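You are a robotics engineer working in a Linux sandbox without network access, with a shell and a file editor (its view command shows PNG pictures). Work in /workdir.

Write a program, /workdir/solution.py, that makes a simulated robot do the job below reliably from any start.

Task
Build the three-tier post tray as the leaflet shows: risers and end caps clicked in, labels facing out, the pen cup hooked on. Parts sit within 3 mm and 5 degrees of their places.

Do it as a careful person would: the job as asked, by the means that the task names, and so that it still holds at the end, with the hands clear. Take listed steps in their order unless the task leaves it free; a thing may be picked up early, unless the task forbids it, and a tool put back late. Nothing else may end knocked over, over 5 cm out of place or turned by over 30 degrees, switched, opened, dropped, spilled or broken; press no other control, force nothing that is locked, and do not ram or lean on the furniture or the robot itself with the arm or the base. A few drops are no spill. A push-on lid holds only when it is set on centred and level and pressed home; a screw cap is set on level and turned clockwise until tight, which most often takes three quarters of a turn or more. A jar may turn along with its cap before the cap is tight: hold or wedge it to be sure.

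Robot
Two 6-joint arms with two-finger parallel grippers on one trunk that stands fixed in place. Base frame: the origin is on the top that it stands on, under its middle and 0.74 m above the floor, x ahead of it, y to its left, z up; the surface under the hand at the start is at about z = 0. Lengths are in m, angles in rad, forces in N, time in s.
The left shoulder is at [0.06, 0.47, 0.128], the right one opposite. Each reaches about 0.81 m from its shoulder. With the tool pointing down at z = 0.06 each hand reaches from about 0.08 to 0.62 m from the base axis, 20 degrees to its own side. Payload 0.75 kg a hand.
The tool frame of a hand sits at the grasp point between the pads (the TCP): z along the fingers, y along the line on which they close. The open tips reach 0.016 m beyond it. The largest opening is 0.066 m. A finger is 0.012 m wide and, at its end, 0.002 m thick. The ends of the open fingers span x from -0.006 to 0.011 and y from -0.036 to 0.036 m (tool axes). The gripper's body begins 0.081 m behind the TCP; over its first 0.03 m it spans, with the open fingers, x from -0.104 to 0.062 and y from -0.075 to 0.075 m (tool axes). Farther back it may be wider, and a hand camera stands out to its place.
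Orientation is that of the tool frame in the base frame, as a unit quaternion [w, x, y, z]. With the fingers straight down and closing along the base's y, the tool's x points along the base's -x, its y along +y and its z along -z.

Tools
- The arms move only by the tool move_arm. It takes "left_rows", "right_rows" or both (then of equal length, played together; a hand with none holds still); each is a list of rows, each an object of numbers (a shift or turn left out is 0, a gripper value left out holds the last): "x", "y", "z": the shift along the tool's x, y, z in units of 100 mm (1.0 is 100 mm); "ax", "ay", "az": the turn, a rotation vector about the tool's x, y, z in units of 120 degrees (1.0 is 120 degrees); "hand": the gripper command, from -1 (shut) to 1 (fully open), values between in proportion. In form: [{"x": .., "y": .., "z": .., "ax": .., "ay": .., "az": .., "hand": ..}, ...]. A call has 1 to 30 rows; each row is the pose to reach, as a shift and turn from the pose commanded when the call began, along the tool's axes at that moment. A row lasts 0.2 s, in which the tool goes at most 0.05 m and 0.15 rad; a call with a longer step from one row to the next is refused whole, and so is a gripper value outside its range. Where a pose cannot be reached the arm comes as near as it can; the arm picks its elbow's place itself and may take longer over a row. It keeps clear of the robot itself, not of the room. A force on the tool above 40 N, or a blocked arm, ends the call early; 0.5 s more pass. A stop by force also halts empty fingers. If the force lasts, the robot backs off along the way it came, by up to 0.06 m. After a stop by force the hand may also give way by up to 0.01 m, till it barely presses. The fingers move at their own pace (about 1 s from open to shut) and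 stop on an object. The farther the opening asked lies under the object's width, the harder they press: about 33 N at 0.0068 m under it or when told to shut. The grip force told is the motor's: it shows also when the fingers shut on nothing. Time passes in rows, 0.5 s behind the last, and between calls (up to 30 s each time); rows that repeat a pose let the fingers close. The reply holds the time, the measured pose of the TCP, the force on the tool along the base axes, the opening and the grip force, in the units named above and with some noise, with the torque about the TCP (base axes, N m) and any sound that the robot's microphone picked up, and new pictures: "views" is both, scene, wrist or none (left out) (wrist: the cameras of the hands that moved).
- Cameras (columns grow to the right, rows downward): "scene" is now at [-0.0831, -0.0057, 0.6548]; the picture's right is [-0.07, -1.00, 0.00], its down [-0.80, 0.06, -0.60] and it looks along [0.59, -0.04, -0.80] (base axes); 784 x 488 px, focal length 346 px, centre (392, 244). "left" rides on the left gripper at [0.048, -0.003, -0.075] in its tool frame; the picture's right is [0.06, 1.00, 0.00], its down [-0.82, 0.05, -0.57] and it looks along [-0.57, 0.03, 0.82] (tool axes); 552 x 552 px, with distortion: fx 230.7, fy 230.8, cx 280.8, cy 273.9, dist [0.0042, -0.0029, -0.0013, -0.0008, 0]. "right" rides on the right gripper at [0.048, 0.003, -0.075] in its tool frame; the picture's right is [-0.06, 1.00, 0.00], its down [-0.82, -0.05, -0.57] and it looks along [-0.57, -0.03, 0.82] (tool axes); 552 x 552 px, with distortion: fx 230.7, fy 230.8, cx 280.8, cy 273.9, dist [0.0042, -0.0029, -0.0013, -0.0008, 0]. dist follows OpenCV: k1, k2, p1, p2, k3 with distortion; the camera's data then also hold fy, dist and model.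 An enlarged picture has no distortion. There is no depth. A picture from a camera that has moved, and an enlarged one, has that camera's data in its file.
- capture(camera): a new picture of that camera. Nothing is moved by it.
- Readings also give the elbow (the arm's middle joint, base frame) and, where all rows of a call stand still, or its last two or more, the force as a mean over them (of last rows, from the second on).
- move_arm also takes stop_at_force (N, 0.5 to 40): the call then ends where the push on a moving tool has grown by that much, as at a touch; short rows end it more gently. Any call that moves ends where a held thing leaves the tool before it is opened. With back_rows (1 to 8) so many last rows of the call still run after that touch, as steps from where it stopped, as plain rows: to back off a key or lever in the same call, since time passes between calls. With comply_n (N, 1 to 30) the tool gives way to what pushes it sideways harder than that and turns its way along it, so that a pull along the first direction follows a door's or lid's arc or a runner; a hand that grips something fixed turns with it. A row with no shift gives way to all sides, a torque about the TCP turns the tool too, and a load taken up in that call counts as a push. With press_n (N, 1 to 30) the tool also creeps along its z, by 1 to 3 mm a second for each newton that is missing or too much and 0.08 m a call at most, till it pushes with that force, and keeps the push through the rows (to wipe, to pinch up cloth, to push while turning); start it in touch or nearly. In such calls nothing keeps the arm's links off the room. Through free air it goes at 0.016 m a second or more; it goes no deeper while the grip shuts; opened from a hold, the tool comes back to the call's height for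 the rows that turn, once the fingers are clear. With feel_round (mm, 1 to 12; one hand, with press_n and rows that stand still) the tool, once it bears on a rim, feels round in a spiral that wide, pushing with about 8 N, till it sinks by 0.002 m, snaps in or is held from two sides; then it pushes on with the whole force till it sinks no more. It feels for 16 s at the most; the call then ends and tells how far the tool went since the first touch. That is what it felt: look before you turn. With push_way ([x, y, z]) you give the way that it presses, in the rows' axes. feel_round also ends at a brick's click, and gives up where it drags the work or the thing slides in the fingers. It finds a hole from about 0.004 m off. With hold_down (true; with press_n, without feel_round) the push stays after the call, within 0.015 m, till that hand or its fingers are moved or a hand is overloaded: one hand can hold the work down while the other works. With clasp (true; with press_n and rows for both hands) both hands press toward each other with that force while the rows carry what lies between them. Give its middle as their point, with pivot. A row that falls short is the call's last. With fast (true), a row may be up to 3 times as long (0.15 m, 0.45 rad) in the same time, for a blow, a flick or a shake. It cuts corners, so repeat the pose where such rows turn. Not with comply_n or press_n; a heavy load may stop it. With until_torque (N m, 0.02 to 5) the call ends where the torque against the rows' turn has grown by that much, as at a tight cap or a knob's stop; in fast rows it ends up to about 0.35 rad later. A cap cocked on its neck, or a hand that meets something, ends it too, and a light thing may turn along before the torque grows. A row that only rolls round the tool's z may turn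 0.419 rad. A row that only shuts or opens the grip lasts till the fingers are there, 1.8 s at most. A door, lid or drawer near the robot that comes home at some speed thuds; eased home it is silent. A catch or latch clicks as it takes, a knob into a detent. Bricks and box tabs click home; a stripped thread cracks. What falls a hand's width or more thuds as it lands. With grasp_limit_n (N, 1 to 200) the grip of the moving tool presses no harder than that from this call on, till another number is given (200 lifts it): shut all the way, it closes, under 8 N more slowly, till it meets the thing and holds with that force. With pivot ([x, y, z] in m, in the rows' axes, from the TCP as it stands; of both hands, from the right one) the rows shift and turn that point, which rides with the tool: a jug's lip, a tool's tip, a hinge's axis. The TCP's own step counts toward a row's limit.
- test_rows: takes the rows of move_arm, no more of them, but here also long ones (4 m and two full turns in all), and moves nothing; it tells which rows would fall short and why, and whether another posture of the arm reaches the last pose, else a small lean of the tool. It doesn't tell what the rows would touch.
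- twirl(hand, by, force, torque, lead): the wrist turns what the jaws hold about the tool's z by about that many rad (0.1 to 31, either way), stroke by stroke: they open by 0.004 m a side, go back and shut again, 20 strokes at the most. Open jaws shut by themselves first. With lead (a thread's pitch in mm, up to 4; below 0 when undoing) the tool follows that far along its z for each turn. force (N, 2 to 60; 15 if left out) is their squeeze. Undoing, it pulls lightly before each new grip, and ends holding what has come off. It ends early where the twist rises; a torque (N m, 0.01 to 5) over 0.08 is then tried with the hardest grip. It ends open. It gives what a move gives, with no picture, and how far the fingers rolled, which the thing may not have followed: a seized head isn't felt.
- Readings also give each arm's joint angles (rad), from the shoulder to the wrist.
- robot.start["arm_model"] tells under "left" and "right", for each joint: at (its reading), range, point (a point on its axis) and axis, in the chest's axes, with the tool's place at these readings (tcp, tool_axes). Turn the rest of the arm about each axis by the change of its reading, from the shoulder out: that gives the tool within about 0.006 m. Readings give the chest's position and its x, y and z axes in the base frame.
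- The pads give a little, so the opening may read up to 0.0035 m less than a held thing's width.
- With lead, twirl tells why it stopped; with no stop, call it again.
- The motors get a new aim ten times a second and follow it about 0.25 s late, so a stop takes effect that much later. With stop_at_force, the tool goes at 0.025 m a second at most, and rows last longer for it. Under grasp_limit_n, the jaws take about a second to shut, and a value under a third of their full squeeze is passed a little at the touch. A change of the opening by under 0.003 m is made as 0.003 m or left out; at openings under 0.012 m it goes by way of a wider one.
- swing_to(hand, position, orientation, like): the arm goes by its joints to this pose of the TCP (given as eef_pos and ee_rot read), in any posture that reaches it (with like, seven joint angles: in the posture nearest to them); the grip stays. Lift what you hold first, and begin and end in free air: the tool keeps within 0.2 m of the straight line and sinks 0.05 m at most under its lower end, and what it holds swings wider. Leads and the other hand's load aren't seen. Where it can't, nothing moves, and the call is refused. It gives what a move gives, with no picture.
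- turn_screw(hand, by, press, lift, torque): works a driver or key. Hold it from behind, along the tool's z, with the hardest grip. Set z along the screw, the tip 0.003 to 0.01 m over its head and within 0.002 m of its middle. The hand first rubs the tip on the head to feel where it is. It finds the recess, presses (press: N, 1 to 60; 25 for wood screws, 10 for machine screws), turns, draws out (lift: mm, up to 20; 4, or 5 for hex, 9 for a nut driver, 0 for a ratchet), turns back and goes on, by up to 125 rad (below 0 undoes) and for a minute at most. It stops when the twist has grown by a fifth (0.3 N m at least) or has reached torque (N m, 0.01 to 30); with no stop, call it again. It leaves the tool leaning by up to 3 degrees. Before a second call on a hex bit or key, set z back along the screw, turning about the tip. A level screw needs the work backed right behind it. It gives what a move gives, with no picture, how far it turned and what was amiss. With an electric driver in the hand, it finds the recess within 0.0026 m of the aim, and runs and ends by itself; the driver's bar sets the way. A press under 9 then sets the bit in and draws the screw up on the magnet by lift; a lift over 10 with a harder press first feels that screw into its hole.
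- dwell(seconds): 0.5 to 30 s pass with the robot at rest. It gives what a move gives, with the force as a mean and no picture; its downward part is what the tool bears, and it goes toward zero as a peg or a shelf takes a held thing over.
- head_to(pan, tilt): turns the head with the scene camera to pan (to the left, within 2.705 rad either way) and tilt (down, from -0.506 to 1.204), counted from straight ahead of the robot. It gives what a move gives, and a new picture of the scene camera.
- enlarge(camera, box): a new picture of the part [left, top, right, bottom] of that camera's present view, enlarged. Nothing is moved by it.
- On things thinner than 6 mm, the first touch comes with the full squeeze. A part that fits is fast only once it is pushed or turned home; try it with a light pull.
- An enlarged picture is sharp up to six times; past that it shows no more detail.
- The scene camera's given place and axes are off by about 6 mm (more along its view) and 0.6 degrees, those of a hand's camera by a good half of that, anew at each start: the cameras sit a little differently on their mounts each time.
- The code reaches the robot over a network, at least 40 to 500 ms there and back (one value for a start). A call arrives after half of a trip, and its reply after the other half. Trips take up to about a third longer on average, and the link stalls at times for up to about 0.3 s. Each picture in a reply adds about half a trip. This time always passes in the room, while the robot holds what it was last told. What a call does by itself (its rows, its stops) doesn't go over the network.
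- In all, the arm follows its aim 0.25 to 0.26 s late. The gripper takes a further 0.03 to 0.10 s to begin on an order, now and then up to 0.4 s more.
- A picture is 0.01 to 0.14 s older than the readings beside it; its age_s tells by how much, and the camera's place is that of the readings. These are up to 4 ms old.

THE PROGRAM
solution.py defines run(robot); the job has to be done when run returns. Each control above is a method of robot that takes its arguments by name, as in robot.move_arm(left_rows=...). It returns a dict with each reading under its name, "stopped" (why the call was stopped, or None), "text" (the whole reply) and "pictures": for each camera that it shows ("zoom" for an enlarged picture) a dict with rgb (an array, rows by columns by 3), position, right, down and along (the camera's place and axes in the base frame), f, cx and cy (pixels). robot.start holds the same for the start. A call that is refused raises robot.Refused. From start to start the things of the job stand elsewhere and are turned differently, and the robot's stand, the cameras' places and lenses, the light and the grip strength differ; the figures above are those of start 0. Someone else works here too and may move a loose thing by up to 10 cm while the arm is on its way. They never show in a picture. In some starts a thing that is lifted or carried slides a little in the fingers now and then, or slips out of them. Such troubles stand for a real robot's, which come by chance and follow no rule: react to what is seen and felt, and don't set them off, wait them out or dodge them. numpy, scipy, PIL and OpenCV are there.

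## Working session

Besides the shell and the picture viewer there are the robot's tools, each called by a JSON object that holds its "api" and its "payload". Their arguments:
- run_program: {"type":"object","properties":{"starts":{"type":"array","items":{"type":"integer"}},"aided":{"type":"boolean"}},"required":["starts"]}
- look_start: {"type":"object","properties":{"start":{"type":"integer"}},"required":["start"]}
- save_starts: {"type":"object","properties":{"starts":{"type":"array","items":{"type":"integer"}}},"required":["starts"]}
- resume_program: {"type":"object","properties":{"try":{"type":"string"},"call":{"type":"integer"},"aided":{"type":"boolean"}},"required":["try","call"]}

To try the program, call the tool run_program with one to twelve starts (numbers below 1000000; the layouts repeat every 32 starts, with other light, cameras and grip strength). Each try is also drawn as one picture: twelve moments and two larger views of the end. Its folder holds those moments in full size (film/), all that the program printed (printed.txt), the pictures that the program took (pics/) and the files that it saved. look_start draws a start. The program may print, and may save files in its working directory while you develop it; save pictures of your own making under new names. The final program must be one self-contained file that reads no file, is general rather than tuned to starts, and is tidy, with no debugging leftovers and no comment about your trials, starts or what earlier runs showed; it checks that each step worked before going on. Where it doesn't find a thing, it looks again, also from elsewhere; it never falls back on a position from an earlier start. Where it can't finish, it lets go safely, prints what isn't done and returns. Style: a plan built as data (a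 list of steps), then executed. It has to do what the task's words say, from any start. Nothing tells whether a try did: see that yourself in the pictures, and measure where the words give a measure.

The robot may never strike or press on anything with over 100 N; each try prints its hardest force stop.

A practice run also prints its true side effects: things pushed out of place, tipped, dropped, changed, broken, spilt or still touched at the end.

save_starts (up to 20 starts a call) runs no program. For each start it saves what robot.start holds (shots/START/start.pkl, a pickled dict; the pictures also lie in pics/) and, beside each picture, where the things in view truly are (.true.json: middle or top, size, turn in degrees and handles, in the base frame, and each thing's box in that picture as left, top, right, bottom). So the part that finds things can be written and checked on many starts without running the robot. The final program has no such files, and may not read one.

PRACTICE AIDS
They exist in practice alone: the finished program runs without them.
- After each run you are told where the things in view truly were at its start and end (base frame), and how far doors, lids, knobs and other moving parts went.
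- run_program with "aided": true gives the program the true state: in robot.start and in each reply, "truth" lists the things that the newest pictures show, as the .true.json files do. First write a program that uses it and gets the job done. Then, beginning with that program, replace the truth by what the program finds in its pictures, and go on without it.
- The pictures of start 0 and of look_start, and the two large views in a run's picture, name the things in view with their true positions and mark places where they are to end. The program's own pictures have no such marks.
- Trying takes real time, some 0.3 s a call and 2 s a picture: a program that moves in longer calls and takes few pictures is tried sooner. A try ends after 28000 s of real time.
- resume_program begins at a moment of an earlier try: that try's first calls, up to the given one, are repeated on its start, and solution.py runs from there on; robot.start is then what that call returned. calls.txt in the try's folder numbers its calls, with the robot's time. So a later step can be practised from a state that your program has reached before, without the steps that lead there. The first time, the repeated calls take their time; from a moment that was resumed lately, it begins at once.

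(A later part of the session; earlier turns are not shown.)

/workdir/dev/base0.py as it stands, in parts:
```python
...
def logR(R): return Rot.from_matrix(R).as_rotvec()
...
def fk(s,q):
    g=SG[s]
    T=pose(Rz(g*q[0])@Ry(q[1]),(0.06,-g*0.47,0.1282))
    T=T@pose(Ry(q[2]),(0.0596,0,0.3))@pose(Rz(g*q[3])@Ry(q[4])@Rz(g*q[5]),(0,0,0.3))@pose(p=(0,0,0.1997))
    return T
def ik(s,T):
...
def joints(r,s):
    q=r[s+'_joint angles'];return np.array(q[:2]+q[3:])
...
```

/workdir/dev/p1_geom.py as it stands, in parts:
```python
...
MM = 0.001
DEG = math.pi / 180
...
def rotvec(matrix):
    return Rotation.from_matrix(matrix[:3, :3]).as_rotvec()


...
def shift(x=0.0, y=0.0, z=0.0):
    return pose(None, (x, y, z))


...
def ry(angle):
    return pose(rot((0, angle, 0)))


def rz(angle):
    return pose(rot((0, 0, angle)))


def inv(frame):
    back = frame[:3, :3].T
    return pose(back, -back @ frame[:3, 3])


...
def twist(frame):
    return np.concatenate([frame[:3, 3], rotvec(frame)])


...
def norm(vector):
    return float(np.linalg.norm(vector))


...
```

```bash
cd /workdir; cat solution.py; cat dev/t1.py dev/t6.py; cat runs/005_start4/printed.txt | head -40; python3 -c "
import pickle
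s=pickle.load(open('shots/4/start.pkl','rb'))
for k,v in s.items():
    if k=='pictures':
        for c,p in v.items(): print(c,{a:(b if a!='rgb' else b.shape) for a,b in p.items()})
    elif k not in('text','arm_model'): print(k,v)
"; cat shots/4/pics/000_scene.true.json | head -60; ls shots/4/pics
```

```text
import numpy as np, json, math, pickle
from scipy.spatial.transform import Rotation as Rot
def rv(v): return Rot.from_rotvec(v).as_matrix()
def logR(R): return Rot.from_matrix(R).as_rotvec()
def Rx(a): return rv([a,0,0])
def Ry(a): return rv([0,a,0])
def Rz(a): return rv([0,0,a])
def pose(R=np.eye(3),p=(0,0,0)):
    T=np.eye(4);T[:3,:3]=R;T[:3,3]=p;return T
def inv(T): return pose(T[:3,:3].T,-T[:3,:3].T@T[:3,3])
def read(r,s):
    w,x,y,z=r[s+'_ee_rot']; return pose(Rot.from_quat([x,y,z,w]).as_matrix(),r[s+'_eef_pos'])
def down(p,az=0,tilt=0):
    return pose(Rz(az)@Ry(math.pi-tilt),p)
SG={'left':-1,'right':1}
def fk(s,q):
    g=SG[s]
    T=pose(Rz(g*q[0])@Ry(q[1]),(0.06,-g*0.47,0.1282))
    T=T@pose(Ry(q[2]),(0.0596,0,0.3))@pose(Rz(g*q[3])@Ry(q[4])@Rz(g*q[5]),(0,0,0.3))@pose(p=(0,0,0.1997))
    return T
def ik(s,T):
    g=SG[s]
    w=T[:3,3]-0.1997*T[:3,2]-np.array((0.06,-g*0.47,0.1282))
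    a=math.atan2(w[1],w[0]); r=math.hypot(w[0],w[1]); d=math.hypot(r,w[2])
    L1=math.hypot(0.0596,0.3);L2=0.3;o=math.atan2(0.0596,0.3)
    c=(d*d-L1*L1-L2*L2)/(2*L1*L2)
    if abs(c)>1: return None
    e=math.acos(c)
    q2=math.atan2(r,w[2])-math.atan2(L2*math.sin(e),L1+L2*c)-o
    q3=e+o
    M=(Rz(a)@Ry(q2+q3)).T@T[:3,:3]
    return np.array([g*a,q2,q3,g*math.atan2(M[1,2],M[0,2]),math.acos(np.clip(M[2,2],-1,1)),g*math.atan2(M[2,1],-M[2,0])])
def joints(r,s):
    q=r[s+'_joint angles'];return np.array(q[:2]+q[3:])
class B:
    def __init__(s,robot):
        s.r=robot;s.last=robot.start;s.cmd={h:read(robot.start,h) for h in SG};s.log=[];s.n=0
    def rec(s,r,tag):
        s.last=r;s.n+=1
        d={k:v for k,v in r.items() if k not in('pictures','arm_model')}
        d['cmd']={h:s.cmd[h].copy() for h in SG};d['tag']=tag;d['n']=s.n
        s.log.append(d);return r
    def save(s): pickle.dump(s.log,open('log.pkl','wb'))
    def rows(s,h,Ts,hand=None):
        o=[]
        for T in Ts:
            D=inv(s.cmd[h])@T;v=logR(D[:3,:3])/(2*math.pi/3)
            row=dict(x=D[0,3]*10,y=D[1,3]*10,z=D[2,3]*10,ax=v[0],ay=v[1],az=v[2])
            row={k:float(x) for k,x in row.items()}
            if hand is not None: row['hand']=hand
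            o.append(row)
        return o
    def play(s,h,Ts,hand=None,tag='',**kw):
        for i in range(0,len(Ts),30):
            k=dict(kw)
            if i+30<len(Ts): k.pop('views',None)
            r=s.r.move_arm(**{h+'_rows':s.rows(h,Ts[i:i+30],hand)},**k)
            s.cmd[h]=Ts[i:i+30][-1].copy()
            s.rec(r,tag)
        return r
    def line(s,A,Bb,step=0.04,rot=0.13):
        v=logR(A[:3,:3].T@Bb[:3,:3]);d=Bb[:3,3]-A[:3,3]
        n=max(1,math.ceil(max(np.linalg.norm(v)/rot,np.linalg.norm(d)/step)))
        return [pose(A[:3,:3]@rv(v*i/n),A[:3,3]+d*i/n) for i in range(1,n+1)]
    def go(s,h,T,hand=None,step=0.04,hold=1,**kw):
        return s.play(h,s.line(s.cmd[h],T,step)+[T]*hold,hand,**kw)
import time
def run(robot):
    b=B(robot)
    t0=time.time()
    def shot(h,p,az,tilt=0,hand=None):
        T=down(p,az,tilt)
        b.go(h,T,hand=hand,hold=2,tag='shot',views='wrist')
    def zoom(h,box):
        b.rec(robot.enlarge(camera=h,box=box),'zoom')
    h='left'
    shot(h,(0.33,0.25,0.2),-0.9)
    shot(h,(0.33,0.12,0.15),-0.9)
    shot(h,(0.40,0.16,0.09),-0.9)
    shot(h,(0.22,0.16,0.09),-0.9)
    shot(h,(0.22,0.05,0.09),-0.9,0.4)
    shot(h,(0.40,0.05,0.09),-0.9,0.6)
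    shot(h,(0.33,0.12,0.15),0.3)
    shot(h,(0.33,0.12,0.15),1.4)
    shot(h,(0.33,0.2,0.25),-0.9)
    shot(h,(0.33,0.2,0.2),-2.2)
    shot(h,(0.283,0.293,0.13),-1.5)
    shot(h,(0.283,0.293,0.13),0)
    shot(h,(0.283,0.428,0.13),0)
    shot(h,(0.235,0.293,0.07),0)
    zoom(h,[180,130,380,330])
    shot(h,(0.15,0.293,0.1),0,hand=1)
    for hand in (1,0,-0.5,-1):
        b.go(h,b.cmd[h],hand=hand,hold=6,views='wrist',tag='fing')
        zoom(h,[180,170,380,370])
    shot(h,(0.2,0.4,0.2),0,hand=1)
    h='right'
    shot(h,(0.5,-0.32,0.15),0.3)
    shot(h,(0.5,-0.32,0.08),0.3)
    shot(h,(0.5,-0.32,0.12),1.8)
    shot(h,(0.48,-0.1,0.14),0.7,0.3)
    zoom(h,[180,130,380,330])
    shot(h,(0.334,-0.117,0.07),0.45)
    zoom(h,[180,130,380,330])
    shot(h,(0.33,0.0,0.15),1.0,0.3)
    shot(h,(0.28,-0.25,0.1),1.57)
    shot(h,(0.28,-0.25,0.1),0)
    shot(h,(0.16,-0.115,0.06),1.43)
    zoom(h,[180,130,380,330])
    print(time.time()-t0)
    b.save()
import sys,time; sys.path.insert(0,'/workdir/dev')
from lib import *
for f in ['p1_geom','p2_shapes','parts_cal','p4_vision']: exec(open(f'/workdir/dev/{f}.py').read())
def at(x,y,z,a): return shift(x,y,z)@rz(a*DEG)
def world4():
    W={}
    def add(n,T,s,parent=None,shiny=False): W[n]=Frame(n,T,parent,s,shiny)
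    add('black',at(.309,.106,.003,-4),tray_shape(BLACK,foot=True))
    add('blue',at(.416,.369,0,-92),tray_shape(BLUE))
    add('orange',at(.504,-.324,0,-78),tray_shape(ORANGE,True))
    add('rack',at(.259,.3605,0,0),rack_shape())
    for i in range(12):
        add('r%d'%i,shift(.024 if i<6 else -.024,.1125-.045*(i%6),.015),riser_shape() if i<8 else cap_shape(),W['rack'],i<8)
    add('stand',at(.2735,-.25,0,0),stand_shape())
    for i in (-1,1): add('d%d'%i,shift(i*.0155,0,.005),divider_shape(),W['stand'])
    for c,p in dict(green=(.334,-.117,0,-153),yellow=(.16,-.115,0,82),red=(.195,-.334,0,69)).items(): add(c,at(*p),label_shape(LABEL_RGB[c]))
    add('cup',at(.557,-.042,0,84)@shift(.004,0,0),cup_shape())
    return W
if __name__=='__main__':
    W=world4();things=list(W.values())
    p=loadpic('runs/002_start4/pics/000_scene.png')
    cam=Frame('cam',camera_pose(p))
    v=View(p,cam)
    t=time.time()
    F=Fit([v],things,[W[k] for k in ('black','blue','orange','green','yellow','red')],{cam:doubt(8,8,.7,.7)},(3,2,1,1))
    print(time.time()-t,twist(inv(camera_pose(p))@cam.local)*1e3,F.support(*things))
    ims=[overlay(View(loadpic('runs/002_start4/pics/%03d_zoom.png'%i),cam),things,up=1) for i in (8,9,10,11,12,13)]
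    grid(ims,'pics/m0.png')
exec(open('/workdir/dev/t1.py').read().split("if __name__")[0])
exec(open('dev/fing.py').read())
Mn=dict(zip(('left','right'),np.load('dev/mounts.npy')))
W=world4();things=list(W.values())
main=[W[k] for k in ('black','blue','orange','green','yellow','red','rack','stand','cup')]
shots=[]
for run in ('005_start4','005_start36'):
    L=[l for l in pickle.load(open(f'runs/{run}/log.pkl','rb'))]
    fs=sorted(glob.glob(f'runs/{run}/pics/*.png'))[3:]
    assert len(fs)==len(L),(len(fs),len(L))
    mount={}
    for h,i in (('left',15),('right',35)):
        v=View(loadpic(fs[i]),Frame('c',Mn[h].copy()));print(fs[i],[np.round(a,4) for a in calibrate(v,.066)]);mount[h]=v.camera.local
    for l,f in zip(L,fs):
        p=loadpic(f)
        if l['tag']!='zoom':
            h=f.split('_')[-1][:-4];op=l[h+'_opening']
            read=camera_pose(p)@inv(Mn[h])
            hand=Frame(h,read.copy());cam=Frame('cam',mount[h],hand)
            shots.append(dict(h=h,read=read,hand=hand,views=[],f=f,l=l,run=run))
        v=View(p,cam);cover(v,hand.world,op);shots[-1]['views'].append(v)
ims=[]
for s in shots:
    t=time.time()
    F=Fit(s['views'][:1],things,things,{s['hand']:doubt(8,8,3,3)},(10,7,4,2,1))
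    s['q']=F.support(*things)
    print(s['f'][5:],twist(inv(s['read'])@s['hand'].local)*np.repeat([1e3,1/DEG],3),np.array(s['q']),round(time.time()-t,2))
    ims.append(overlay(s['views'][0],things,up=1))
grid(ims[:12],'pics/m0.png',4,440)
pickle.dump([s['hand'].local for s in shots],open('dev/hands.pkl','wb'))
50.36951518058777
stopped None
t 0.0
left_eef_pos [0.2836, 0.4069, 0.3396]
left_ee_rot [-0.008, 0.0, 1.0, 0.003]
left_force [-0.2, 0.0, -0.1]
left_moment [0.0, 0.04, -0.03]
left_opening 0.0659
left_grip_force 0.1
left_joint angles [0.276, -0.34, 0.0, 1.539, -0.002, 1.96, 0.274]
left_elbow [0.018, 0.482, 0.431]
right_eef_pos [0.3947, -0.4689, 0.2018]
right_ee_rot [-0.01, 0.0, 1.0, -0.001]
right_force [-0.6, 1.0, 0.7]
right_moment [0.03, 0.01, 0.03]
right_opening 0.0659
right_grip_force 0.0
right_joint angles [0.005, -0.065, 0.0, 1.735, -0.002, 1.492, 0.003]
right_elbow [0.1001, -0.4701, 0.431]
chest position [-0.0001, -0.0, 0.1281]
chest axes [[1.0, 0.0, 0.0], [0.0, 1.0, 0.0], [0.0, 0.0, 1.0]]
head pan, tilt [0.042, 0.979]
scene {'position': array([-0.0858,  0.0031,  0.6514]), 'right': array([ 0.0418, -0.9991,  0.    ]), 'down': array([-0.829 , -0.0347, -0.5581]), 'along': array([ 0.5576,  0.0233, -0.8298]), 'f': 311.6, 'cx': 392.0, 'cy': 244.0, 'age_s': 0.022, 'rgb': (488, 784, 3)}
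right {'position': array([ 0.3485, -0.4647,  0.2776]), 'right': array([ 0.06  ,  0.9982, -0.0037]), 'down': array([ 0.8281, -0.0477,  0.5585]), 'along': array([ 0.5574, -0.0365, -0.8295]), 'f': 230.7, 'cx': 280.8, 'cy': 273.9, 'fy': 230.8, 'dist': array([ 0.0042, -0.0029, -0.0013, -0.0008,  0.    ]), 'model': 'radial', 'age_s': 0.056, 'rgb': (552, 552, 3)}
left {'position': array([0.2382, 0.4026, 0.4147]), 'right': array([-0.0582,  0.9983,  0.0069]), 'down': array([0.8262, 0.0443, 0.5617]), 'along': array([ 0.5604,  0.0383, -0.8273]), 'f': 230.7, 'cx': 280.8, 'cy': 273.9, 'fy': 230.8, 'dist': array([ 0.0042, -0.0029, -0.0013, -0.0008,  0.    ]), 'model': 'radial', 'age_s': 0.025, 'rgb': (552, 552, 3)}
{"time_s": 0.0, "things": [{"name": "black bottom tray", "centre": [0.309, 0.106, 0.018], "size": [0.264, 0.16, 0.035], "yaw": -4.0, "tilt": 0, "foot_top_z": [0.0, 0.035], "box": [308, 206, 393, 312]}, {"name": "blue middle tray", "centre": [0.416, 0.369, 0.016], "size": [0.264, 0.16, 0.032], "yaw": -92.0, "tilt": 0, "foot_top_z": [0.0, 0.032], "box": [196, 187, 315, 247]}, {"name": "orange top tray", "centre": [0.504, -0.324, 0.016], "size": [0.264, 0.16, 0.032], "yaw": -78.0, "tilt": 0, "foot_top_z": [0.0, 0.032], "box": [465, 171, 580, 232]}, {"name": "green label", "centre": [0.334, -0.117, 0.014], "size": [0.054, 0.008, 0.028], "yaw": -153.0, "tilt": 0, "foot_top_z": [0.0, 0.028], "box": [440, 238, 455, 262]}, {"name": "yellow label", "centre": [0.16, -0.115, 0.014], "size": [0.054, 0.008, 0.028], "yaw": 82.0, "tilt": 0, "foot_top_z": [0.0, 0.028], "box": [437, 313, 465, 325]}, {"name": "red label", "centre": [0.195, -0.334, 0.014], "size": [0.054, 0.008, 0.028], "yaw": 69.0, "tilt": 0, "foot_top_z": [0.0, 0.028], "box": [535, 299, 567, 317]}, {"name": "white divider",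 "centre": [0.258, -0.25, 0.027], "size": [0.003, 0.152, 0.044], "yaw": 0.0, "tilt": 0, "foot_top_z": [0.005, 0.049], "box": [473, 271, 547, 284]}, {"name": "white divider", "centre": [0.289, -0.25, 0.027], "size": [0.003, 0.152, 0.044], "yaw": 0.0, "tilt": 0, "foot_top_z": [0.005, 0.049], "box": [472, 259, 544, 272]}, {"name": "grey pen cup", "centre": [0.557, -0.042, 0.035], "size": [0.052, 0.052, 0.07], "yaw": 84.0, "tilt": 0, "foot_top_z": [0.0, 0.07], "box": [406, 161, 428, 193]}, {"name": "silver riser", "centre": [0.283, 0.473, 0.044], "size": [0.016, 0.016, 0.078], "yaw": -90.0, "tilt": 0, "foot_top_z": [0.005, 0.083], "box": [184, 241, 204, 260]}, {"name": "silver riser", "centre": [0.283, 0.428, 0.044], "size": [0.016, 0.016, 0.078], "yaw": -90.0, "tilt": 0, "foot_top_z": [0.005, 0.083], "box": [204, 242, 222, 261]}, {"name": "silver riser", "centre": [0.283, 0.383, 0.044], "size": [0.016, 0.016, 0.078], "yaw": -90.0, "tilt": 0, "foot_top_z": [0.005, 0.083], "box": [224, 243, 241, 262]}, {"name": "silver riser", "centre": [0.283, 0.338, 0.044], "size": [0.016, 0.016, 0.078], "yaw": -90.0, "tilt": 0, "foot_top_z": [0.005, 0.083], "box": [244, 244, 260, 263]}, {"name": "silver riser", "centre": [0.283, 0.293, 0.044], "size": [0.016, 0.016, 0.078], "yaw": -90.0, "tilt": 0, "foot_top_z": [0.005, 0.083], "box": [264, 244, 278, 264]}, {"name": "silver riser", "centre": [0.283, 0.248, 0.044], "size": [0.016, 0.016, 0.078], "yaw": -90.0, "tilt": 0, "foot_top_z": [0.005, 0.083], "box": [284, 245, 297, 264]}, {"name": "silver riser", "centre": [0.235, 0.473, 0.044], "size": [0.016, 0.016, 0.078], "yaw": -90.0, "tilt": 0, "foot_top_z": [0.005, 0.083], "box": [174, 260, 196, 279]}]}000_left.json
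000_left.png
000_left.true.json
000_right.json
000_right.png
000_right.true.json
000_scene.json
000_scene.png
000_scene.true.json
```

View /workdir/start0/pics/000_scene.png

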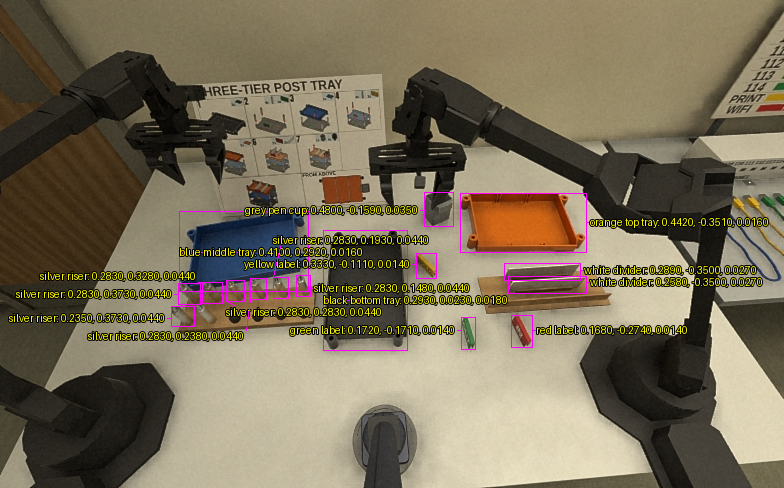

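```bash
cd /workdir; ls runs/004_start4; cat > dev/k1.py <<'E'
import sys; sys.path.insert(0,'dev')
from base0 import *
np.set_printoptions(precision=2,suppress=True,linewidth=200)
def jac(s,q):
    T=fk(s,q);J=np.zeros((6,6))
    for j in range(6):
        d=np.zeros(6);d[j]=1e-6;U=fk(s,q+d);J[:3,j]=(U[:3,3]-T[:3,3])/1e-6;J[3:,j]=logR(U[:3,:3]@T[:3,:3].T)/1e-6
    return J
for run in ('004_start4','005_start4'):
  L=pickle.load(open(f'runs/{run}/log.pkl','rb'))
  for s in ('left','right'):
    X=[];Y=[];last=None
    for l in L:
        if s+'_force' not in l: continue
        if last is not None and np.allclose(last,l['cmd'][s]): continue
        last=l['cmd'][s]
        q=joints(l,s);c=ik(s,l['cmd'][s])
        if c is None: continue
        e=(c-q+np.pi)%(2*np.pi)-np.pi
        if abs(e).max()>.06: continue
        X.append(e);Y.append(jac(s,q).T@np.r_[l[s+'_force'],l[s+'_moment']])
    X=np.array(X);Y=np.array(Y)
    if len(X)<5: continue
    print(run,s,len(X))
    for j in range(6):
        A=np.c_[X[:,j],np.ones(len(X))];k=np.linalg.lstsq(A,Y[:,j],rcond=None)[0]
        print('  j',j,'k,b',k,'res',(Y[:,j]-A@k).std().round(3),'e mrad',np.percentile(X[:,j]*1e3,[0,15,50,85,100]),'tau',np.percentile(Y[:,j],[0,15,50,85,100]))
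E
python3 dev/k1.py
```

```text
calls.txt
film
film.png
log.pkl
pics
printed.txt
solution.py
004_start4 left 67
  j 0 k,b [-29.49  -0.04] res 0.2 e mrad [-8.18 -6.7  -2.7   4.25  9.3 ] tau [-0.49 -0.24  0.02  0.26  0.43]
  j 1 k,b [2.04 0.31] res 0.584 e mrad [-23.78 -20.05 -11.84  -3.43   3.84] tau [-1.05 -0.3   0.31  0.97  1.36]
  j 2 k,b [-166.73    0.04] res 0.956 e mrad [-18.55  -9.02   0.11   9.39  16.82] tau [-2.26 -1.98 -0.22  2.16  2.49]
  j 3 k,b [-14.02   0.14] res 0.14 e mrad [ 7.  9.  9.  9. 10.] tau [-0.26 -0.14  0.02  0.19  0.27]
  j 4 k,b [58.34  0.15] res 0.927 e mrad [-15.57  -8.22  -5.45  -2.19   5.43] tau [-1.5  -1.26 -0.39  1.17  1.45]
  j 5 k,b [-10.57   0.  ] res 0.036 e mrad [-11.18  -4.9   -2.7    4.48   7.39] tau [-0.1  -0.06  0.03  0.08  0.11]
005_start4 left 16
  j 0 k,b [-15.86  -0.01] res 0.27 e mrad [-24.84  -8.52  -2.6    4.21   6.39] tau [-0.45 -0.28  0.09  0.26  0.66]
  j 1 k,b [-30.34  -0.07] res 0.427 e mrad [-22.22 -16.8   -6.87   0.5    3.84] tau [-0.63 -0.19  0.02  0.57  1.29]
  j 2 k,b [-102.24    0.17] res 1.253 e mrad [-6.69 -5.44  1.1   7.32 12.93] tau [-1.98 -1.73  0.28  1.39  2.35]
  j 3 k,b [-22.19   0.17] res 0.127 e mrad [ 0.92  5.    7.15  9.   10.  ] tau [-0.22 -0.13  0.    0.17  0.26]
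  j 4 k,b [-80.9   -0.59] res 0.623 e mrad [-19.18 -15.57  -4.61  -1.13   8.96] tau [-1.44 -0.98 -0.1   0.86  1.53]
  j 5 k,b [-6.08 -0.02] res 0.043 e mrad [-22.84 -10.11  -2.16   4.65  12.06] tau [-0.11 -0.07 -0.02  0.07  0.1 ]
005_start4 right 10
  j 0 k,b [-27.71  -0.09] res 0.196 e mrad [-3.6  -3.25  1.01  3.2   4.73] tau [-0.42 -0.35 -0.08  0.1   0.23]
  j 1 k,b [8.45 0.28] res 0.666 e mrad [-23.59 -18.35   0.02   2.87   5.33] tau [-1.3  -0.16  0.18  0.91  1.01]
  j 2 k,b [-132.72    0.05] res 1.127 e mrad [-28.35 -10.71  -0.37   7.9   14.68] tau [-2.39 -1.69  0.15  2.6   2.88]
  j 3 k,b [ 7.8  -0.09] res 0.131 e mrad [ 0.08  3.   10.54 19.79 21.  ] tau [-0.2  -0.16  0.    0.13  0.23]
  j 4 k,b [-12.2    0.21] res 1.211 e mrad [-10.02  -8.02  -5.13   0.83   3.1 ] tau [-1.6  -1.02  0.08  1.63  2.04]
  j 5 k,b [-9.18 -0.  ] res 0.044 e mrad [-16.78 -11.47  -2.45   1.69   7.72] tau [-0.11 -0.06  0.06  0.11  0.13]
```

```bash
mkdir -p /workdir/src; cd /workdir; cp dev/p1_geom.py src/a_geom.py; cp dev/p2_shapes.py src/b_shapes.py
cat > src/e_arm.py <<'E'

# ---------------------------------------------------------------- arms

LINKS = (((0, 0, 0), 2), ((0, 0, 0), 1), ((0.0596, 0, 0.3), 1), ((0, 0, 0.3), 2), ((0, 0, 0), 1), ((0, 0, 0), 2))
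TOOL = shift(0, 0, 0.1997)
LOWEST = np.array([-2.0, -1.2, 0.25, -1.9, 0.3, -2.85])
HIGHEST = np.array([2.0, 1.17, 2.7, 1.9, 2.12, 2.85])
WIDEST = 0.066


def spin(axis, angle):
    result = np.eye(4)
    a, b = (axis + 1) % 3, (axis + 2) % 3
    result[a, a] = result[b, b] = math.cos(angle)
    result[b, a] = math.sin(angle)
    result[a, b] = -result[b, a]
    return result


def chain(foot, joints):
    """The frames of the six links."""
    frames = []
    for (offset, axis), angle in zip(LINKS, joints):
        link = spin(axis, angle)
        link[:3, 3] = offset
        foot = foot @ link
        frames.append(foot)
    return frames


def jacobian(foot, joints):
    frames = chain(foot, joints)
    axes = np.array([frame[:3, axis] for frame, (_, axis) in zip(frames, LINKS)])
    levers = (frames[-1] @ TOOL)[:3, 3] - np.array([frame[:3, 3] for frame in frames])
    return np.vstack([np.cross(axes, levers).T, axes.T])


def solve(wrist):
    """Joint angles, elbow up, that give the last link this pose over the foot; None out of reach."""
    x, y, z = wrist[:3, 3]
    upper, fore, crook = math.hypot(0.0596, 0.3), 0.3, math.atan2(0.0596, 0.3)
    cosine = (x * x + y * y + z * z - upper ** 2 - fore ** 2) / (2 * upper * fore)
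    if abs(cosine) > 1:
        return None
    bend, waist = math.acos(cosine), math.atan2(y, x)
    shoulder = math.atan2(math.hypot(x, y), z) - math.atan2(fore * math.sin(bend), upper + fore * cosine) - crook
    rest = (spin(2, waist) @ spin(1, shoulder + bend + crook))[:3, :3].T @ wrist[:3, :3]
    return np.array([waist, shoulder, bend + crook, math.atan2(rest[1, 2], rest[0, 2]),
                     math.acos(np.clip(rest[2, 2], -1, 1)), math.atan2(rest[2, 1], -rest[2, 0])])
E
cat > dev/x1.py <<'E'
import pickle,time
np.set_printoptions(precision=1,suppress=True,linewidth=200)
class A:
    def __init__(s,robot,side):
        s.r,s.side=robot,side;g=1 if side=='right' else -1
        s.signs=np.array([g,1,1,g,1,g]);s.foot=shift(0.06,-g*0.47,0.1282)
        s.read(robot.start);s.aim=s.q.copy();s.command=s.fk(s.q)
        s.lag=np.array([[-6,-20,-11,-9,-9,-6],[6,2,11,9,0,6]])*MM
        s.log=[]
    def fk(s,q): return chain(s.foot,q)[-1]@TOOL
    def ik(s,T): return solve(inv(s.foot)@T@inv(TOOL))
    def read(s,r):
        q=np.delete(r[s.side+'_joint angles'],2)*s.signs
        w,x,y,z=r[s.side+'_ee_rot'];T=s.fk(q)
        e=np.r_[r[s.side+'_eef_pos']-T[:3,3],rotvec(Rotation.from_quat([x,y,z,w]).as_matrix()@T[:3,:3].T)]
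        W=np.repeat([1/1e-4,1/8e-4],3);J=jacobian(s.foot,q)*W[:,None]
        s.q=q+np.linalg.solve(J.T@J+np.eye(6)/5e-4**2,J.T@(e*W));s.force=np.r_[r[s.side+'_force'],r[s.side+'_moment']];s.raw=q
    def send(s,qs,hand=None,tag='',**kw):
        rows=[]
        for q in qs:
            t=twist(inv(s.command)@s.fk(q))/np.repeat([.1,120*DEG],3)
            rows.append(dict(zip(('x','y','z','ax','ay','az'),map(float,t))))
            if hand is not None: rows[-1]['hand']=hand
        r=getattr(s.r,'move_arm')(**{s.side+'_rows':rows},**kw);s.read(r);s.aim=qs[-1];s.command=s.fk(qs[-1])
        s.log.append(dict(tag=tag,aim=s.aim.copy(),q=s.q.copy(),force=s.force,t=r['t'],text=r['text']))
        return r
    def between(s,a,b):
        n=1
        while True:
            qs=[a+(b-a)*k/n for k in range(n+1)]
            d=np.array([twist(inv(s.fk(u))@s.fk(v)) for u,v in zip(qs,qs[1:])])
            if np.linalg.norm(d[:,:3],axis=1).max()<.04 and np.linalg.norm(d[:,3:],axis=1).max()<.13: return qs[1:]
            n+=1
    def go(s,q,hand=None,hold=1,tag=''):
        e=q-s.q;way=(e>0).astype(int);moves=np.abs(e)>np.array([.3,.3,.4,1,1,1.5])*MM
        aim=np.where(moves,q+s.lag[way,range(6)],s.q+s.lag.mean(0))
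        qs=s.between(s.aim,aim)+[aim]*hold
        for i in range(0,len(qs),30): r=s.send(qs[i:i+30],hand,tag)
        for j in np.nonzero(moves)[0]: s.lag[way[j],j]=aim[j]-s.q[j]
        return r
    def err(s,q):
        T,U=s.fk(q),s.fk(s.q);return np.r_[(U[:3,3]-T[:3,3])*1e3,(s.q-q)*1e3]
def down(p,az=0,tilt=0): return shift(*p)@rz(az)@ry(math.pi-tilt)
def run(robot):
    L,R=A(robot,'left'),A(robot,'right')
    R.go(np.array([0,-.6,1.75,0,1.9,0]))
    rng=np.random.default_rng(0)
    T0=down((.28,-.03,.12),-1.16,.5)
    for k in range(7):
        T=shift(*rng.normal(size=3)*(.03 if k<2 else .002 if k<5 else .0007)*np.array([1,1,.3]))@T0;q=L.ik(T)
        for i in range(5):
            L.go(q,hand=-1,tag='fine');print(k,i,L.err(q))
        print('lag',L.lag.ravel()*1e3)
    r=robot.dwell(seconds=3);L.read(r);print('dwell',L.err(q))
    T=L.fk(L.q);w=Rotation.from_matrix(T[:3,:3]).as_quat()
    t=r['t'];r=robot.swing_to(hand='left',position=T[:3,3].tolist(),orientation=[float(w[3]),*map(float,w[:3])]);q0=L.q.copy();L.read(r)
    print('swing',r['t']-t,L.err(q0),r['text'][:300]);L.aim=q0;L.command=T
    q=L.ik(down((.28,-.03,.035),-1.16,.5));L.go(q);L.go(q)
    a=L.aim.copy()
    qs=[a+L.ik(down((.28,-.03,.035-.004*k),-1.16,.5))-q for k in range(1,14)]
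    r=L.send(qs,stop_at_force=8);print(r['stopped'],r['text'][:900])
    L.aim=L.q.copy();L.command=L.fk(L.q);q0=L.q.copy()
    K=np.array([43,265,227,10,37,10.]);tau=jacobian(L.foot,q0).T@np.array([0,0,-1,0,0,0]);print('tau/N',tau*1000)
    for F in (0,5,10,15,20,25,30):
        r=L.send([q0+tau*F/K]*3,tag='push');print(F,L.force,'dq',L.err(q0),'e',(L.aim-L.q)*1e3,r['stopped'])
    L.go(L.ik(down((.28,-.03,.02),-1.16,.5)));L.go(L.ik(down((.28,-.03,.02),-1.16,.5)))
    way=L.command[:3,:3].T@[0,0,-1]
    r=L.send([L.aim]*15,press_n=20,push_way=way.tolist());print(L.force,L.err(q0),r['text'][:900])
    r=L.send([L.aim]*2);print(L.force,L.err(q0))
    r=L.send([L.aim+[0,-.08,0,0,0,0]]*3 if 0 else L.between(L.aim,L.aim+[0,-.1,0,0,0,0]));print(L.force,(L.aim-L.q)*1e3)
    pickle.dump(L.log,open('log.pkl','wb'))
E
cat src/a_geom.py src/e_arm.py dev/x1.py > solution.py
```

```text
(no output)
```

{"api": "run_program", "payload": {"starts": [4]}}

```text
start 4: the program ran to its end; ended at 71 s after 53 calls; force stops 0; side effects: none; picture: runs/006_start4/film.png
truly, at the start (base frame, m): black bottom tray middle [0.309, 0.106, 0.018], turned -4.0 degrees; blue middle tray middle [0.416, 0.369, 0.016], turned -92.0 degrees; orange top tray middle [0.504, -0.324, 0.016], turned -78.0 degrees; green label middle [0.334, -0.117, 0.014], turned -153.0 degrees; yellow label middle [0.16, -0.115, 0.014], turned 82.0 degrees; red label middle [0.195, -0.334, 0.014], turned 69.0 degrees; white divider middle [0.258, -0.25, 0.027], turned 0.0 degrees; white divider middle [0.289, -0.25, 0.027], turned 0.0 degrees; grey pen cup middle [0.557, -0.042, 0.035], turned 84.0 degrees; silver riser middle [0.283, 0.473, 0.044], turned -90.0 degrees; silver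 riser middle [0.283, 0.428, 0.044], turned -90.0 degrees; silver riser middle [0.283, 0.383, 0.044], turned -90.0 degrees; silver riser middle [0.283, 0.338, 0.044], turned -90.0 degrees; silver riser middle [0.283, 0.293, 0.044], turned -90.0 degrees; silver riser middle [0.283, 0.248, 0.044], turned -90.0 degrees; silver riser middle [0.235, 0.473, 0.044], turned -90.0 degrees
truly, at the end (base frame, m): black bottom tray middle [0.309, 0.106, 0.018], turned -4.0 degrees; blue middle tray middle [0.416, 0.369, 0.016], turned -92.0 degrees; orange top tray middle [0.504, -0.324, 0.016], turned -78.0 degrees; green label middle [0.334, -0.117, 0.014], turned -153.0 degrees; yellow label middle [0.16, -0.115, 0.014], turned 82.0 degrees; red label middle [0.195, -0.334, 0.014], turned 69.0 degrees; white divider middle [0.258, -0.25, 0.027], turned 0.0 degrees; white divider middle [0.289, -0.25, 0.027], turned 0.0 degrees; grey pen cup middle [0.557, -0.042, 0.035], turned 84.0 degrees; silver riser middle [0.283, 0.473, 0.044], turned -90.0 degrees; silver riser middle [0.283, 0.428, 0.044], turned -90.0 degrees; silver riser middle [0.283, 0.383, 0.044], turned -90.0 degrees; silver riser middle [0.283, 0.338, 0.044], turned -90.0 degrees; silver riser middle [0.283, 0.293, 0.044], turned -90.0 degrees; silver riser middle [0.283, 0.248, 0.044], turned -90.0 degrees; silver riser middle [0.235, 0.473, 0.044], turned -90.0 degrees
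: 0.0
right_joint angles: [0.005, -0.623, 0.0, 1.756, 0.005, 1.899, 0.005]
right_elbow: [-0.0661, -0.4709, 0.407]
left joints allow a turn about the tool's z of: [2.967, -2.967]
chest position: [-0.0001, -0.0, 0.1281]
chest axes: [[1.0, 0.0, 0.0], [0.0, 1.0, 0.0], [0.0, 0.0, 1.0]]
head pan, tilt: [0.042, 0.979]
stopped in row 10 (left hand): the force on the tool changed by as much as was asked; the commanded p
tau/N [  0.  551.5 351.4   0.8 101.5  -0. ]
0 [ 2.3 -3.9  0.5 -0.1 -0.  -0. ] dq [-0.2 -0.1  0.  -0.9 -0.1  0.1  3.6 -0.1 -3.8] e [ 0.9  0.1 -0.1 -3.6  0.1  3.8] None
5 [ 4.3 -8.5  3.4 -0.  -0.1  0. ] dq [-0.6  2.5  0.  -0.  -3.2  0.3  5.4 16.2 -4.6] e [ 0.  13.7  7.4 -5.1 -2.5  4.6] None
10 [ 3.  -9.3  7.3 -0.2 -0.1  0. ] dq [ -1.    2.7  -0.   -1.7  -3.7   0.8  12.4  17.5 -10.5] e [  1.7  24.5  14.7 -11.7   9.9  10.5] None
15 [  5.4 -10.6   9.   -0.3  -0.1  -0. ] dq [-1.7  3.8 -0.1 -1.6 -5.   1.3 10.2 24.6 -9.2] e [ 1.6 36.2 21.9 -9.1 16.6  9.2] None
20 [  6.4 -12.7  12.2  -0.4  -0.2   0. ] dq [-2.1  4.8 -0.5 -1.3 -5.6  1.2  8.5 31.4 -8.5] e [ 1.3 47.2 29.7 -7.  23.5  8.5] None
25 [  5.7 -11.7  17.3  -0.6  -0.2  -0. ] dq [-2.3  4.9 -0.6 -1.5 -5.6  1.4  8.4 32.  -8.7] e [ 1.5 57.6 37.3 -6.5 36.6  8.7] None
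30 [  4.7 -11.5  21.1  -0.7  -0.2   0. ] dq [ -2.3   4.9  -0.6  -2.   -5.6   1.6  10.6  31.7 -10.4] e [ 2.  68.1 44.9 -8.3 50.6 10.4] None
[-5.2 12.7 20.8  0.5  0.2 -0. ] [ -2.3   3.9   0.1  -3.1 -10.6  16.1  13.7   0.7  -3.4] t: 68.1
left_eef_pos: [0.2793, -0.0312, 0.0216]
left_ee_rot: [0.219, 0.534, 0.804, -0.141]
left_force: [-5.2, 12.7, 20.8]
left_mean force: [-3.78, 9.51, 18.02]
left_moment: [0.5, 0.2, -0.02]
left_opening: 0.0
left_grip_force: 23.8
left_joint angles: [1.159, 0.506, 0.0, 1.656, -0.003, 0.452, -0.01]
left_elbow: [0.139, 0.2891, 0.361]
right_eef_pos: [0.227, -0.4681, 0.3349]
right_ee_rot: [0.055, -0.001, 0.998, 0.003]
right_force: [-1.1, 0.6, -1.1]
right_mean force: [-0.98, 0.67, -1.2]
right_moment: [-0.06, -0.03, -0.01]
right_opening: 0.0659
right_grip_force: 0.0
right_joint angles: [0.005, -0.623, 0.0, 1.756, 0.005, 1.899, 0.005]
right_elbow: [-0.0661, -0.4709, 0.407]
left joints allow a turn about the tool's z of: [2.967, -2.967]
chest position: [-0.0001, -0.0, 0.1281]
chest axes: [[1.0, 0.0, 0.0002], [0.0, 1.0, 0.0], [-0.0002, 0.0, 1.0]]
head pan, tilt: [0.042, 0.979]
[-5.1 12.4 20.6  0.5  0.2 -0. ] [ -2.3   3.9   0.   -3.1 -10.4  16.1  13.7   0.7  -3.4]
[ 3.1 -7.  -2.1  0.1 -0.   0. ] [ -4.9 -44.  -32.7   7.   52.9  -5.8]
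```

```bash
cd /workdir; head -52 runs/006_start4/printed.txt | cut -c1-200; grep -n "stopped in" runs/006_start4/printed.txt; python3 -c "
import pickle
L=pickle.load(open('runs/006_start4/log.pkl','rb'))
for l in L:
    x=[s for s in l['text'].split('\n') if not s.startswith(('left_','right_','chest','head','t:','left joints'))]
    if x: print(l['t'],x)
"
```

```text
0 0 [ -3.3  -2.4  -3.2 -11.2   7.9  -2.6  15.6  -1.4 -18.9]
0 1 [ -2.5   1.1  -7.4  -0.6   8.5   7.  -10.2   1.   12.4]
0 2 [  3.7   0.   -0.5   0.3   7.3 -11.3  23.    8.   -6.8]
0 3 [ 2.  -0.7  5.6  0.1 -4.4 -9.6 10.6  5.6 -4.9]
0 4 [-0.6 -0.3 -0.3 -0.1  0.3  0.7 -4.2 -1.4 -1.3]
lag [  5.2 -31.4   2.9 -20.9 -11.8   0.8   6.3  -6.2  12.9 -14.   -1.   18.7]
1 0 [ 3.   5.7 -4.1  9.1 -2.3 13.1 -0.3  3.6 -3.1]
1 1 [ 0.4 -1.   0.6 -0.3  0.4 -0.7  0.6 -5.2  6.1]
1 2 [ 0.1  1.1 -0.5 -0.2 -0.5  0.9  4.7  4.  -0.9]
1 3 [ 0.4  0.3  0.4  0.1  0.2 -2.2  2.9  3.6 -1. ]
1 4 [-1.3 -0.4  0.2 -0.6 -0.2 -0.6 -7.2  2.  -1. ]
lag [ -3.5 -30.9  -7.3 -16.6 -12.2   4.9   6.3  -4.5  12.6 -13.7  -8.6  12.6]
2 0 [ 1.3  0.9 -0.3  3.   0.1  0.3 -0.7  1.3  0.4]
2 1 [ 0.9 -0.4  0.2  0.8  0.   0.8  1.1 -5.5  0.3]
2 2 [ 0.8 -0.5  0.6  0.6  0.4 -1.7  1.2 -2.   0.2]
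2 3 [-0.6  0.7 -1.  -0.1 -0.2  2.5 -1.3  1.3  0.1]
2 4 [-0.9 -0.4 -0.7 -0.2 -0.1  2.9 -6.4 -4.1  9.7]
lag [ -4.9 -30.9  -8.5 -15.7  -3.9   4.9   3.3  -4.5   9.8  -7.3  -7.8  12.2]
3 0 [ 1.3  0.5  0.8  1.8 -1.7  0.5  3.5 -1.   8.9]
3 1 [ 0.2 -0.4 -0.2 -0.9  1.7 -2.   3.8  0.5 -6.3]
3 2 [ -0.7   0.6   0.2   2.1  -1.6   0.7 -11.5   4.1  14.2]
3 3 [-0.1  0.3  0.5 -0.1 -1.2  0.1  1.   1.7  5.6]
3 4 [ 1.2  1.   0.2 -0.  -0.9  0.4 11.   1.8 -9.3]
lag [ -5.6 -29.3  -7.1  -8.   -7.4   5.8   1.2  -2.4   9.1 -11.8  -6.8  -2. ]
4 0 [ 0.5  1.9  1.2  0.9 -5.1  3.   4.8  4.5 -6.7]
4 1 [ 1.  -0.4  1.9 -0.  -4.2  3.2  5.6 -9.  -6.4]
4 2 [ 1.  -0.3 -2.1  0.2  3.8  1.9  5.4 -6.9 -5.1]
4 3 [-0.6 -0.8 -0.   0.3  3.6 -6.8 -7.5  7.1  4.8]
4 4 [-0.7 -0.3 -0.3  0.2  2.1 -3.5 -6.9  5.1  4.9]
lag [ -6.7 -29.8  -5.3 -16.3  -8.1   0.9   1.2  -2.    9.6  -4.9  -7.1  11.3]
5 0 [-0.3  0.9 -0.7 -1.1 -2.7  7.   4.8 -5.   7.2]
5 1 [ 0.2 -0.5 -0.7 -1.4  3.5 -3.7  5.2  2.6 -2.3]
5 2 [-1.   0.8 -0.2 -1.7 -4.1  7.6  2.1 -4.8 -4.5]
5 3 [-0.4 -0.4  0.1  0.7 -1.1  2.4 -6.8 -4.6  0.6]
5 4 [-0.5  0.2  0.2 -1.8 -0.9  0.3  4.4  2.   0.8]
lag [ -4.9 -25.7 -11.3 -16.8  -3.3   3.2   4.6  -0.8   2.  -14.1  -7.1   8.1]
6 0 [ 0.4  0.5  0.3  1.3  0.4 -2.7 -1.1  5.5  6. ]
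6 1 [ 0.2 -0.2 -0.1  1.4 -0.1  1.4 -5.  -3.4  0.8]
6 2 [ 0.2 -0.1  0.2  1.5 -0.5  0.6 -5.2 -1.9  1.6]
6 3 [ 1.5 -0.3 -0.6  0.1  4.6 -6.   8.7  3.6  2.1]
6 4 [-0.1 -1.1 -0.5 -0.   4.5 -5.9 -3.3  3.3  1. ]
lag [ -7.9 -30.6  -5.9 -12.5  -8.6  -0.7   3.3  -5.4   9.3 -12.6  -8.8   2.1]
dwell [-0.1 -1.  -0.3 -0.   4.  -5.8 -3.3  3.3  1. ]
swing 0.9000000000000057 [-0.6  1.  -4.9  0.3  6.7  2.7 -2.1  2.1  0.8] t: 47.7
left_eef_pos: [0.2797, -0.0294, 0.1147]
left_ee_rot: [0.2, 0.531, 0.812, -0.134]
left_force: [0.9, 0.4, 1.5]
left_moment: [-0.08, -0.03, 0.01]
left_opening: 0.0
left_grip_force: 24.3
left_joint angles: [1.154, 0.38, 0.0, 1.506, 0.009, 0.768, -0.01]
left_elbow: [0.127, 0.317, 0.3839]
54:stopped in row 10 (left hand): the force on the tool changed by as much as was asked; the commanded pose now lies on the row's line, as far along as the tool got t: 52.9
75:stopped in row 10 (left hand): the force on the tool changed by as much as was asked; the commanded p
52.9 ["stopped in row 10 (left hand): the force on the tool changed by as much as was asked; the commanded pose now lies on the row's line, as far along as the tool got"]
```

```bash
cd /workdir; python3 - <<'E'
s=open('dev/x1.py').read()
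s=s[:s.index('def run(robot)')]+'''
def run(robot):
    L,R=A(robot,'left'),A(robot,'right')
    R.go(np.array([0,-.6,1.75,0,1.9,0]))
    rng=np.random.default_rng(0)
    for T0 in (down((.28,-.03,.12),-1.16,.5),down((.2,.1,.2),-1.2,.2)):
      lag=None
      for k in range(4):
        T=shift(*rng.normal(size=3)*(.03 if k<1 else .0015)*np.array([1,1,.3]))@T0;q=L.ik(T)
        d=q-L.ik(shift(0,0,.02)@T)
        way=np.where(d>=0,1,-1);back=way*np.maximum(np.abs(d),[.025,.04,.04,.04,.03,.03])
        if lag is None:
            print('d',d*1e3);lag=np.array([[-6,-20,-11,-9,-9,-6],[6,2,11,9,0,6]])[(way>0)*1,range(6)]*MM
            L.go(q-back,hand=-1)
        for i in range(3):
            a=q+lag
            L.send([a-back,a-back,a-back*.6,a-back*.3,a-back*.1,a],hand=-1);print(k,i,L.err(q))
            lag=lag+q-L.q
        print('lag',lag*1e3)
      q0=q;a0=L.aim
      for z in (2,4,6,9,12,16):
        q=L.ik(shift(0,0,-z*MM)@T);L.send([a0+q-q0]*2);print(' z',z,L.err(q))
      a0=L.aim
      for j in (0,4):
       for k in range(1,7):
        L.send([a0+np.eye(6)[j]*way[j]*k*.001]*2);print(' inc',j,k,L.err(q))
       a0=L.aim
    pickle.dump(L.log,open('log.pkl','wb'))
'''
open('dev/x2.py','w').write(s)
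E
cat src/a_geom.py src/e_arm.py dev/x2.py > solution.py
```

```text
(no output)
```

{"api": "run_program", "payload": {"starts": [4]}}

```text
start 4: the program crashed; ended at 57 s after 37 calls; force stops 0; side effects: none; picture: runs/007_start4/film.png
truly, at the start (base frame, m): black bottom tray middle [0.309, 0.106, 0.018], turned -4.0 degrees; blue middle tray middle [0.416, 0.369, 0.016], turned -92.0 degrees; orange top tray middle [0.504, -0.324, 0.016], turned -78.0 degrees; green label middle [0.334, -0.117, 0.014], turned -153.0 degrees; yellow label middle [0.16, -0.115, 0.014], turned 82.0 degrees; red label middle [0.195, -0.334, 0.014], turned 69.0 degrees; white divider middle [0.258, -0.25, 0.027], turned 0.0 degrees; white divider middle [0.289, -0.25, 0.027], turned 0.0 degrees; grey pen cup middle [0.557, -0.042, 0.035], turned 84.0 degrees; silver riser middle [0.283, 0.473, 0.044], turned -90.0 degrees; silver riser middle [0.283, 0.428, 0.044], turned -90.0 degrees; silver riser middle [0.283, 0.383, 0.044], turned -90.0 degrees; silver riser middle [0.283, 0.338, 0.044], turned -90.0 degrees; silver riser middle [0.283, 0.293, 0.044], turned -90.0 degrees; silver riser middle [0.283, 0.248, 0.044], turned -90.0 degrees; silver riser middle [0.235, 0.473, 0.044], turned -90.0 degrees
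truly, at the end (base frame, m): black bottom tray middle [0.309, 0.106, 0.018], turned -4.0 degrees; blue middle tray middle [0.416, 0.369, 0.016], turned -92.0 degrees; orange top tray middle [0.504, -0.324, 0.016], turned -78.0 degrees; green label middle [0.334, -0.117, 0.014], turned -153.0 degrees; yellow label middle [0.16, -0.115, 0.014], turned 82.0 degrees; red label middle [0.195, -0.334, 0.014], turned 69.0 degrees; white divider middle [0.258, -0.25, 0.027], turned 0.0 degrees; white divider middle [0.289, -0.25, 0.027], turned 0.0 degrees; grey pen cup middle [0.557, -0.042, 0.035], turned 84.0 degrees; silver riser middle [0.283, 0.473, 0.044], turned -90.0 degrees; silver riser middle [0.283, 0.428, 0.044], turned -90.0 degrees; silver riser middle [0.283, 0.383, 0.044], turned -90.0 degrees; silver riser middle [0.283, 0.338, 0.044], turned -90.0 degrees; silver riser middle [0.283, 0.293, 0.044], turned -90.0 degrees; silver riser middle [0.283, 0.248, 0.044], turned -90.0 degrees; silver riser middle [0.235, 0.473, 0.044], turned -90.0 degrees
 0 [-0.2  0.4  0.7  0.6 -3.7  4.5 -3.  -4.2  2.6]
2 1 [-1.7  0.  -0.9 -5.3 -0.7  3.4  9.7 -1.  -6.5]
2 2 [ 0.5  0.5  1.4  3.2 -3.1  0.6 -7.9  1.   5.3]
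lag [  3.7  -0.5   6.5 -13.   -8.1   5.6]
3 0 [  0.9   0.4  -2.6   2.7   1.8   6.8  -3.4 -10.3   9. ]
3 1 [  0.   -2.3  -0.   -1.6   7.9 -13.2  -0.3   7.5   1.9]
3 2 [-1.   2.1  0.7 -1.  -7.8  9.5  3.  -0.9 -6.9]
lag [  3.5  -2.4   3.3 -12.3  -4.4   1.7]
 z 2 [-0.9  1.9  0.6 -1.3 -6.9  8.8  4.8 -1.3 -8.8]
 z 4 [-0.4  1.5  1.1 -0.7 -5.8  4.9  4.8  1.6 -8.7]
 z 6 [-0.9  2.5  1.6 -0.9 -8.8  7.6  4.8  4.  -8.7]
 z 9 [-0.7  1.8  2.1 -0.9 -8.   4.9  4.4  4.2 -9.2]
 z 12 [-0.4  1.3  1.6 -0.8 -5.8  3.3  4.5  3.5 -9.2]
 z 16 [-0.4  1.6  1.8 -0.7 -6.6  3.5  4.5  4.6 -9.1]
 inc 0 1 [-0.4  1.6  1.6 -0.6 -6.   3.3  4.5  4.7 -9.1]
 inc 0 2 [-0.7  2.3  0.5 -0.5 -6.3  7.   4.7  3.4 -9.1]
 inc 0 3 [ 0.4  3.3 -0.2  1.9 -6.2  8.7  4.9  3.1 -9.2]
 inc 0 4 [ 1.4  3.6 -0.3  4.4 -6.   9.1  2.7  1.7 -6.4]
 inc 0 5 [ 1.4  3.6 -0.3  4.4 -6.   9.1  2.7  1.7 -6.4]
 inc 0 6 [ 1.4  3.6 -0.3  4.4 -6.   9.1  2.7  1.7 -6.4]
 inc 4 1 [ 2.   3.8 -0.3  4.6 -6.   9.1  6.4  1.6 -9.9]
 inc 4 2 [ 2.   3.8 -0.3  4.6 -6.   9.1  6.4  1.6 -9.9]
 inc 4 3 [ 2.   3.8 -0.3  4.6 -6.   9.1  6.4  1.6 -9.9]
 inc 4 4 [  2.    3.9  -0.3   4.3  -6.1   9.3   8.    1.7 -12.2]
 inc 4 5 [  2.    3.9  -0.3   4.3  -6.1   9.3   8.    1.7 -12.2]
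 inc 4 6 [  2.    3.9  -0.3   4.3  -6.1   9.3   8.    1.7 -12.2]
d [  0.    7.9  58.1   0.9 -65.9  -3. ]
0 0 [ 3.   1.9 -4.1 -2.3  2.  11.4 22.5 -6.3 -6.4]
0 1 [-0.  -0.9 -0.1  0.2  3.4 -3.8 -1.4  1.3  2.2]
0 2 [-0.6  0.1  1.8 -0.7 -1.7 -4.  -1.8  5.2  0.6]
lag [  8.8  -1.7   7.4 -10.3  -9.2  -2.4]
Traceback (most recent call last):
  File "solution.py", line 196, in run
    L.send([a-back,a-back,a-back*.6,a-back*.3,a-back*.1,a],hand=-1);print(k,i,L.err(q))
    ~~~~~~^^^^^^^^^^^^^^^^^^^^^^^^^^^^^^^^^^^^^^^^^^^^^^^^^^^^^^^^^
  File "solution.py", line 160, in send
    r=getattr(s.r,'move_arm')(**{s.side+'_rows':rows},**kw);s.read(r);s.aim=qs[-1];s.command=s.fk(qs[-1])
Refused: row 1 steps farther than a row can; nothing moved
```

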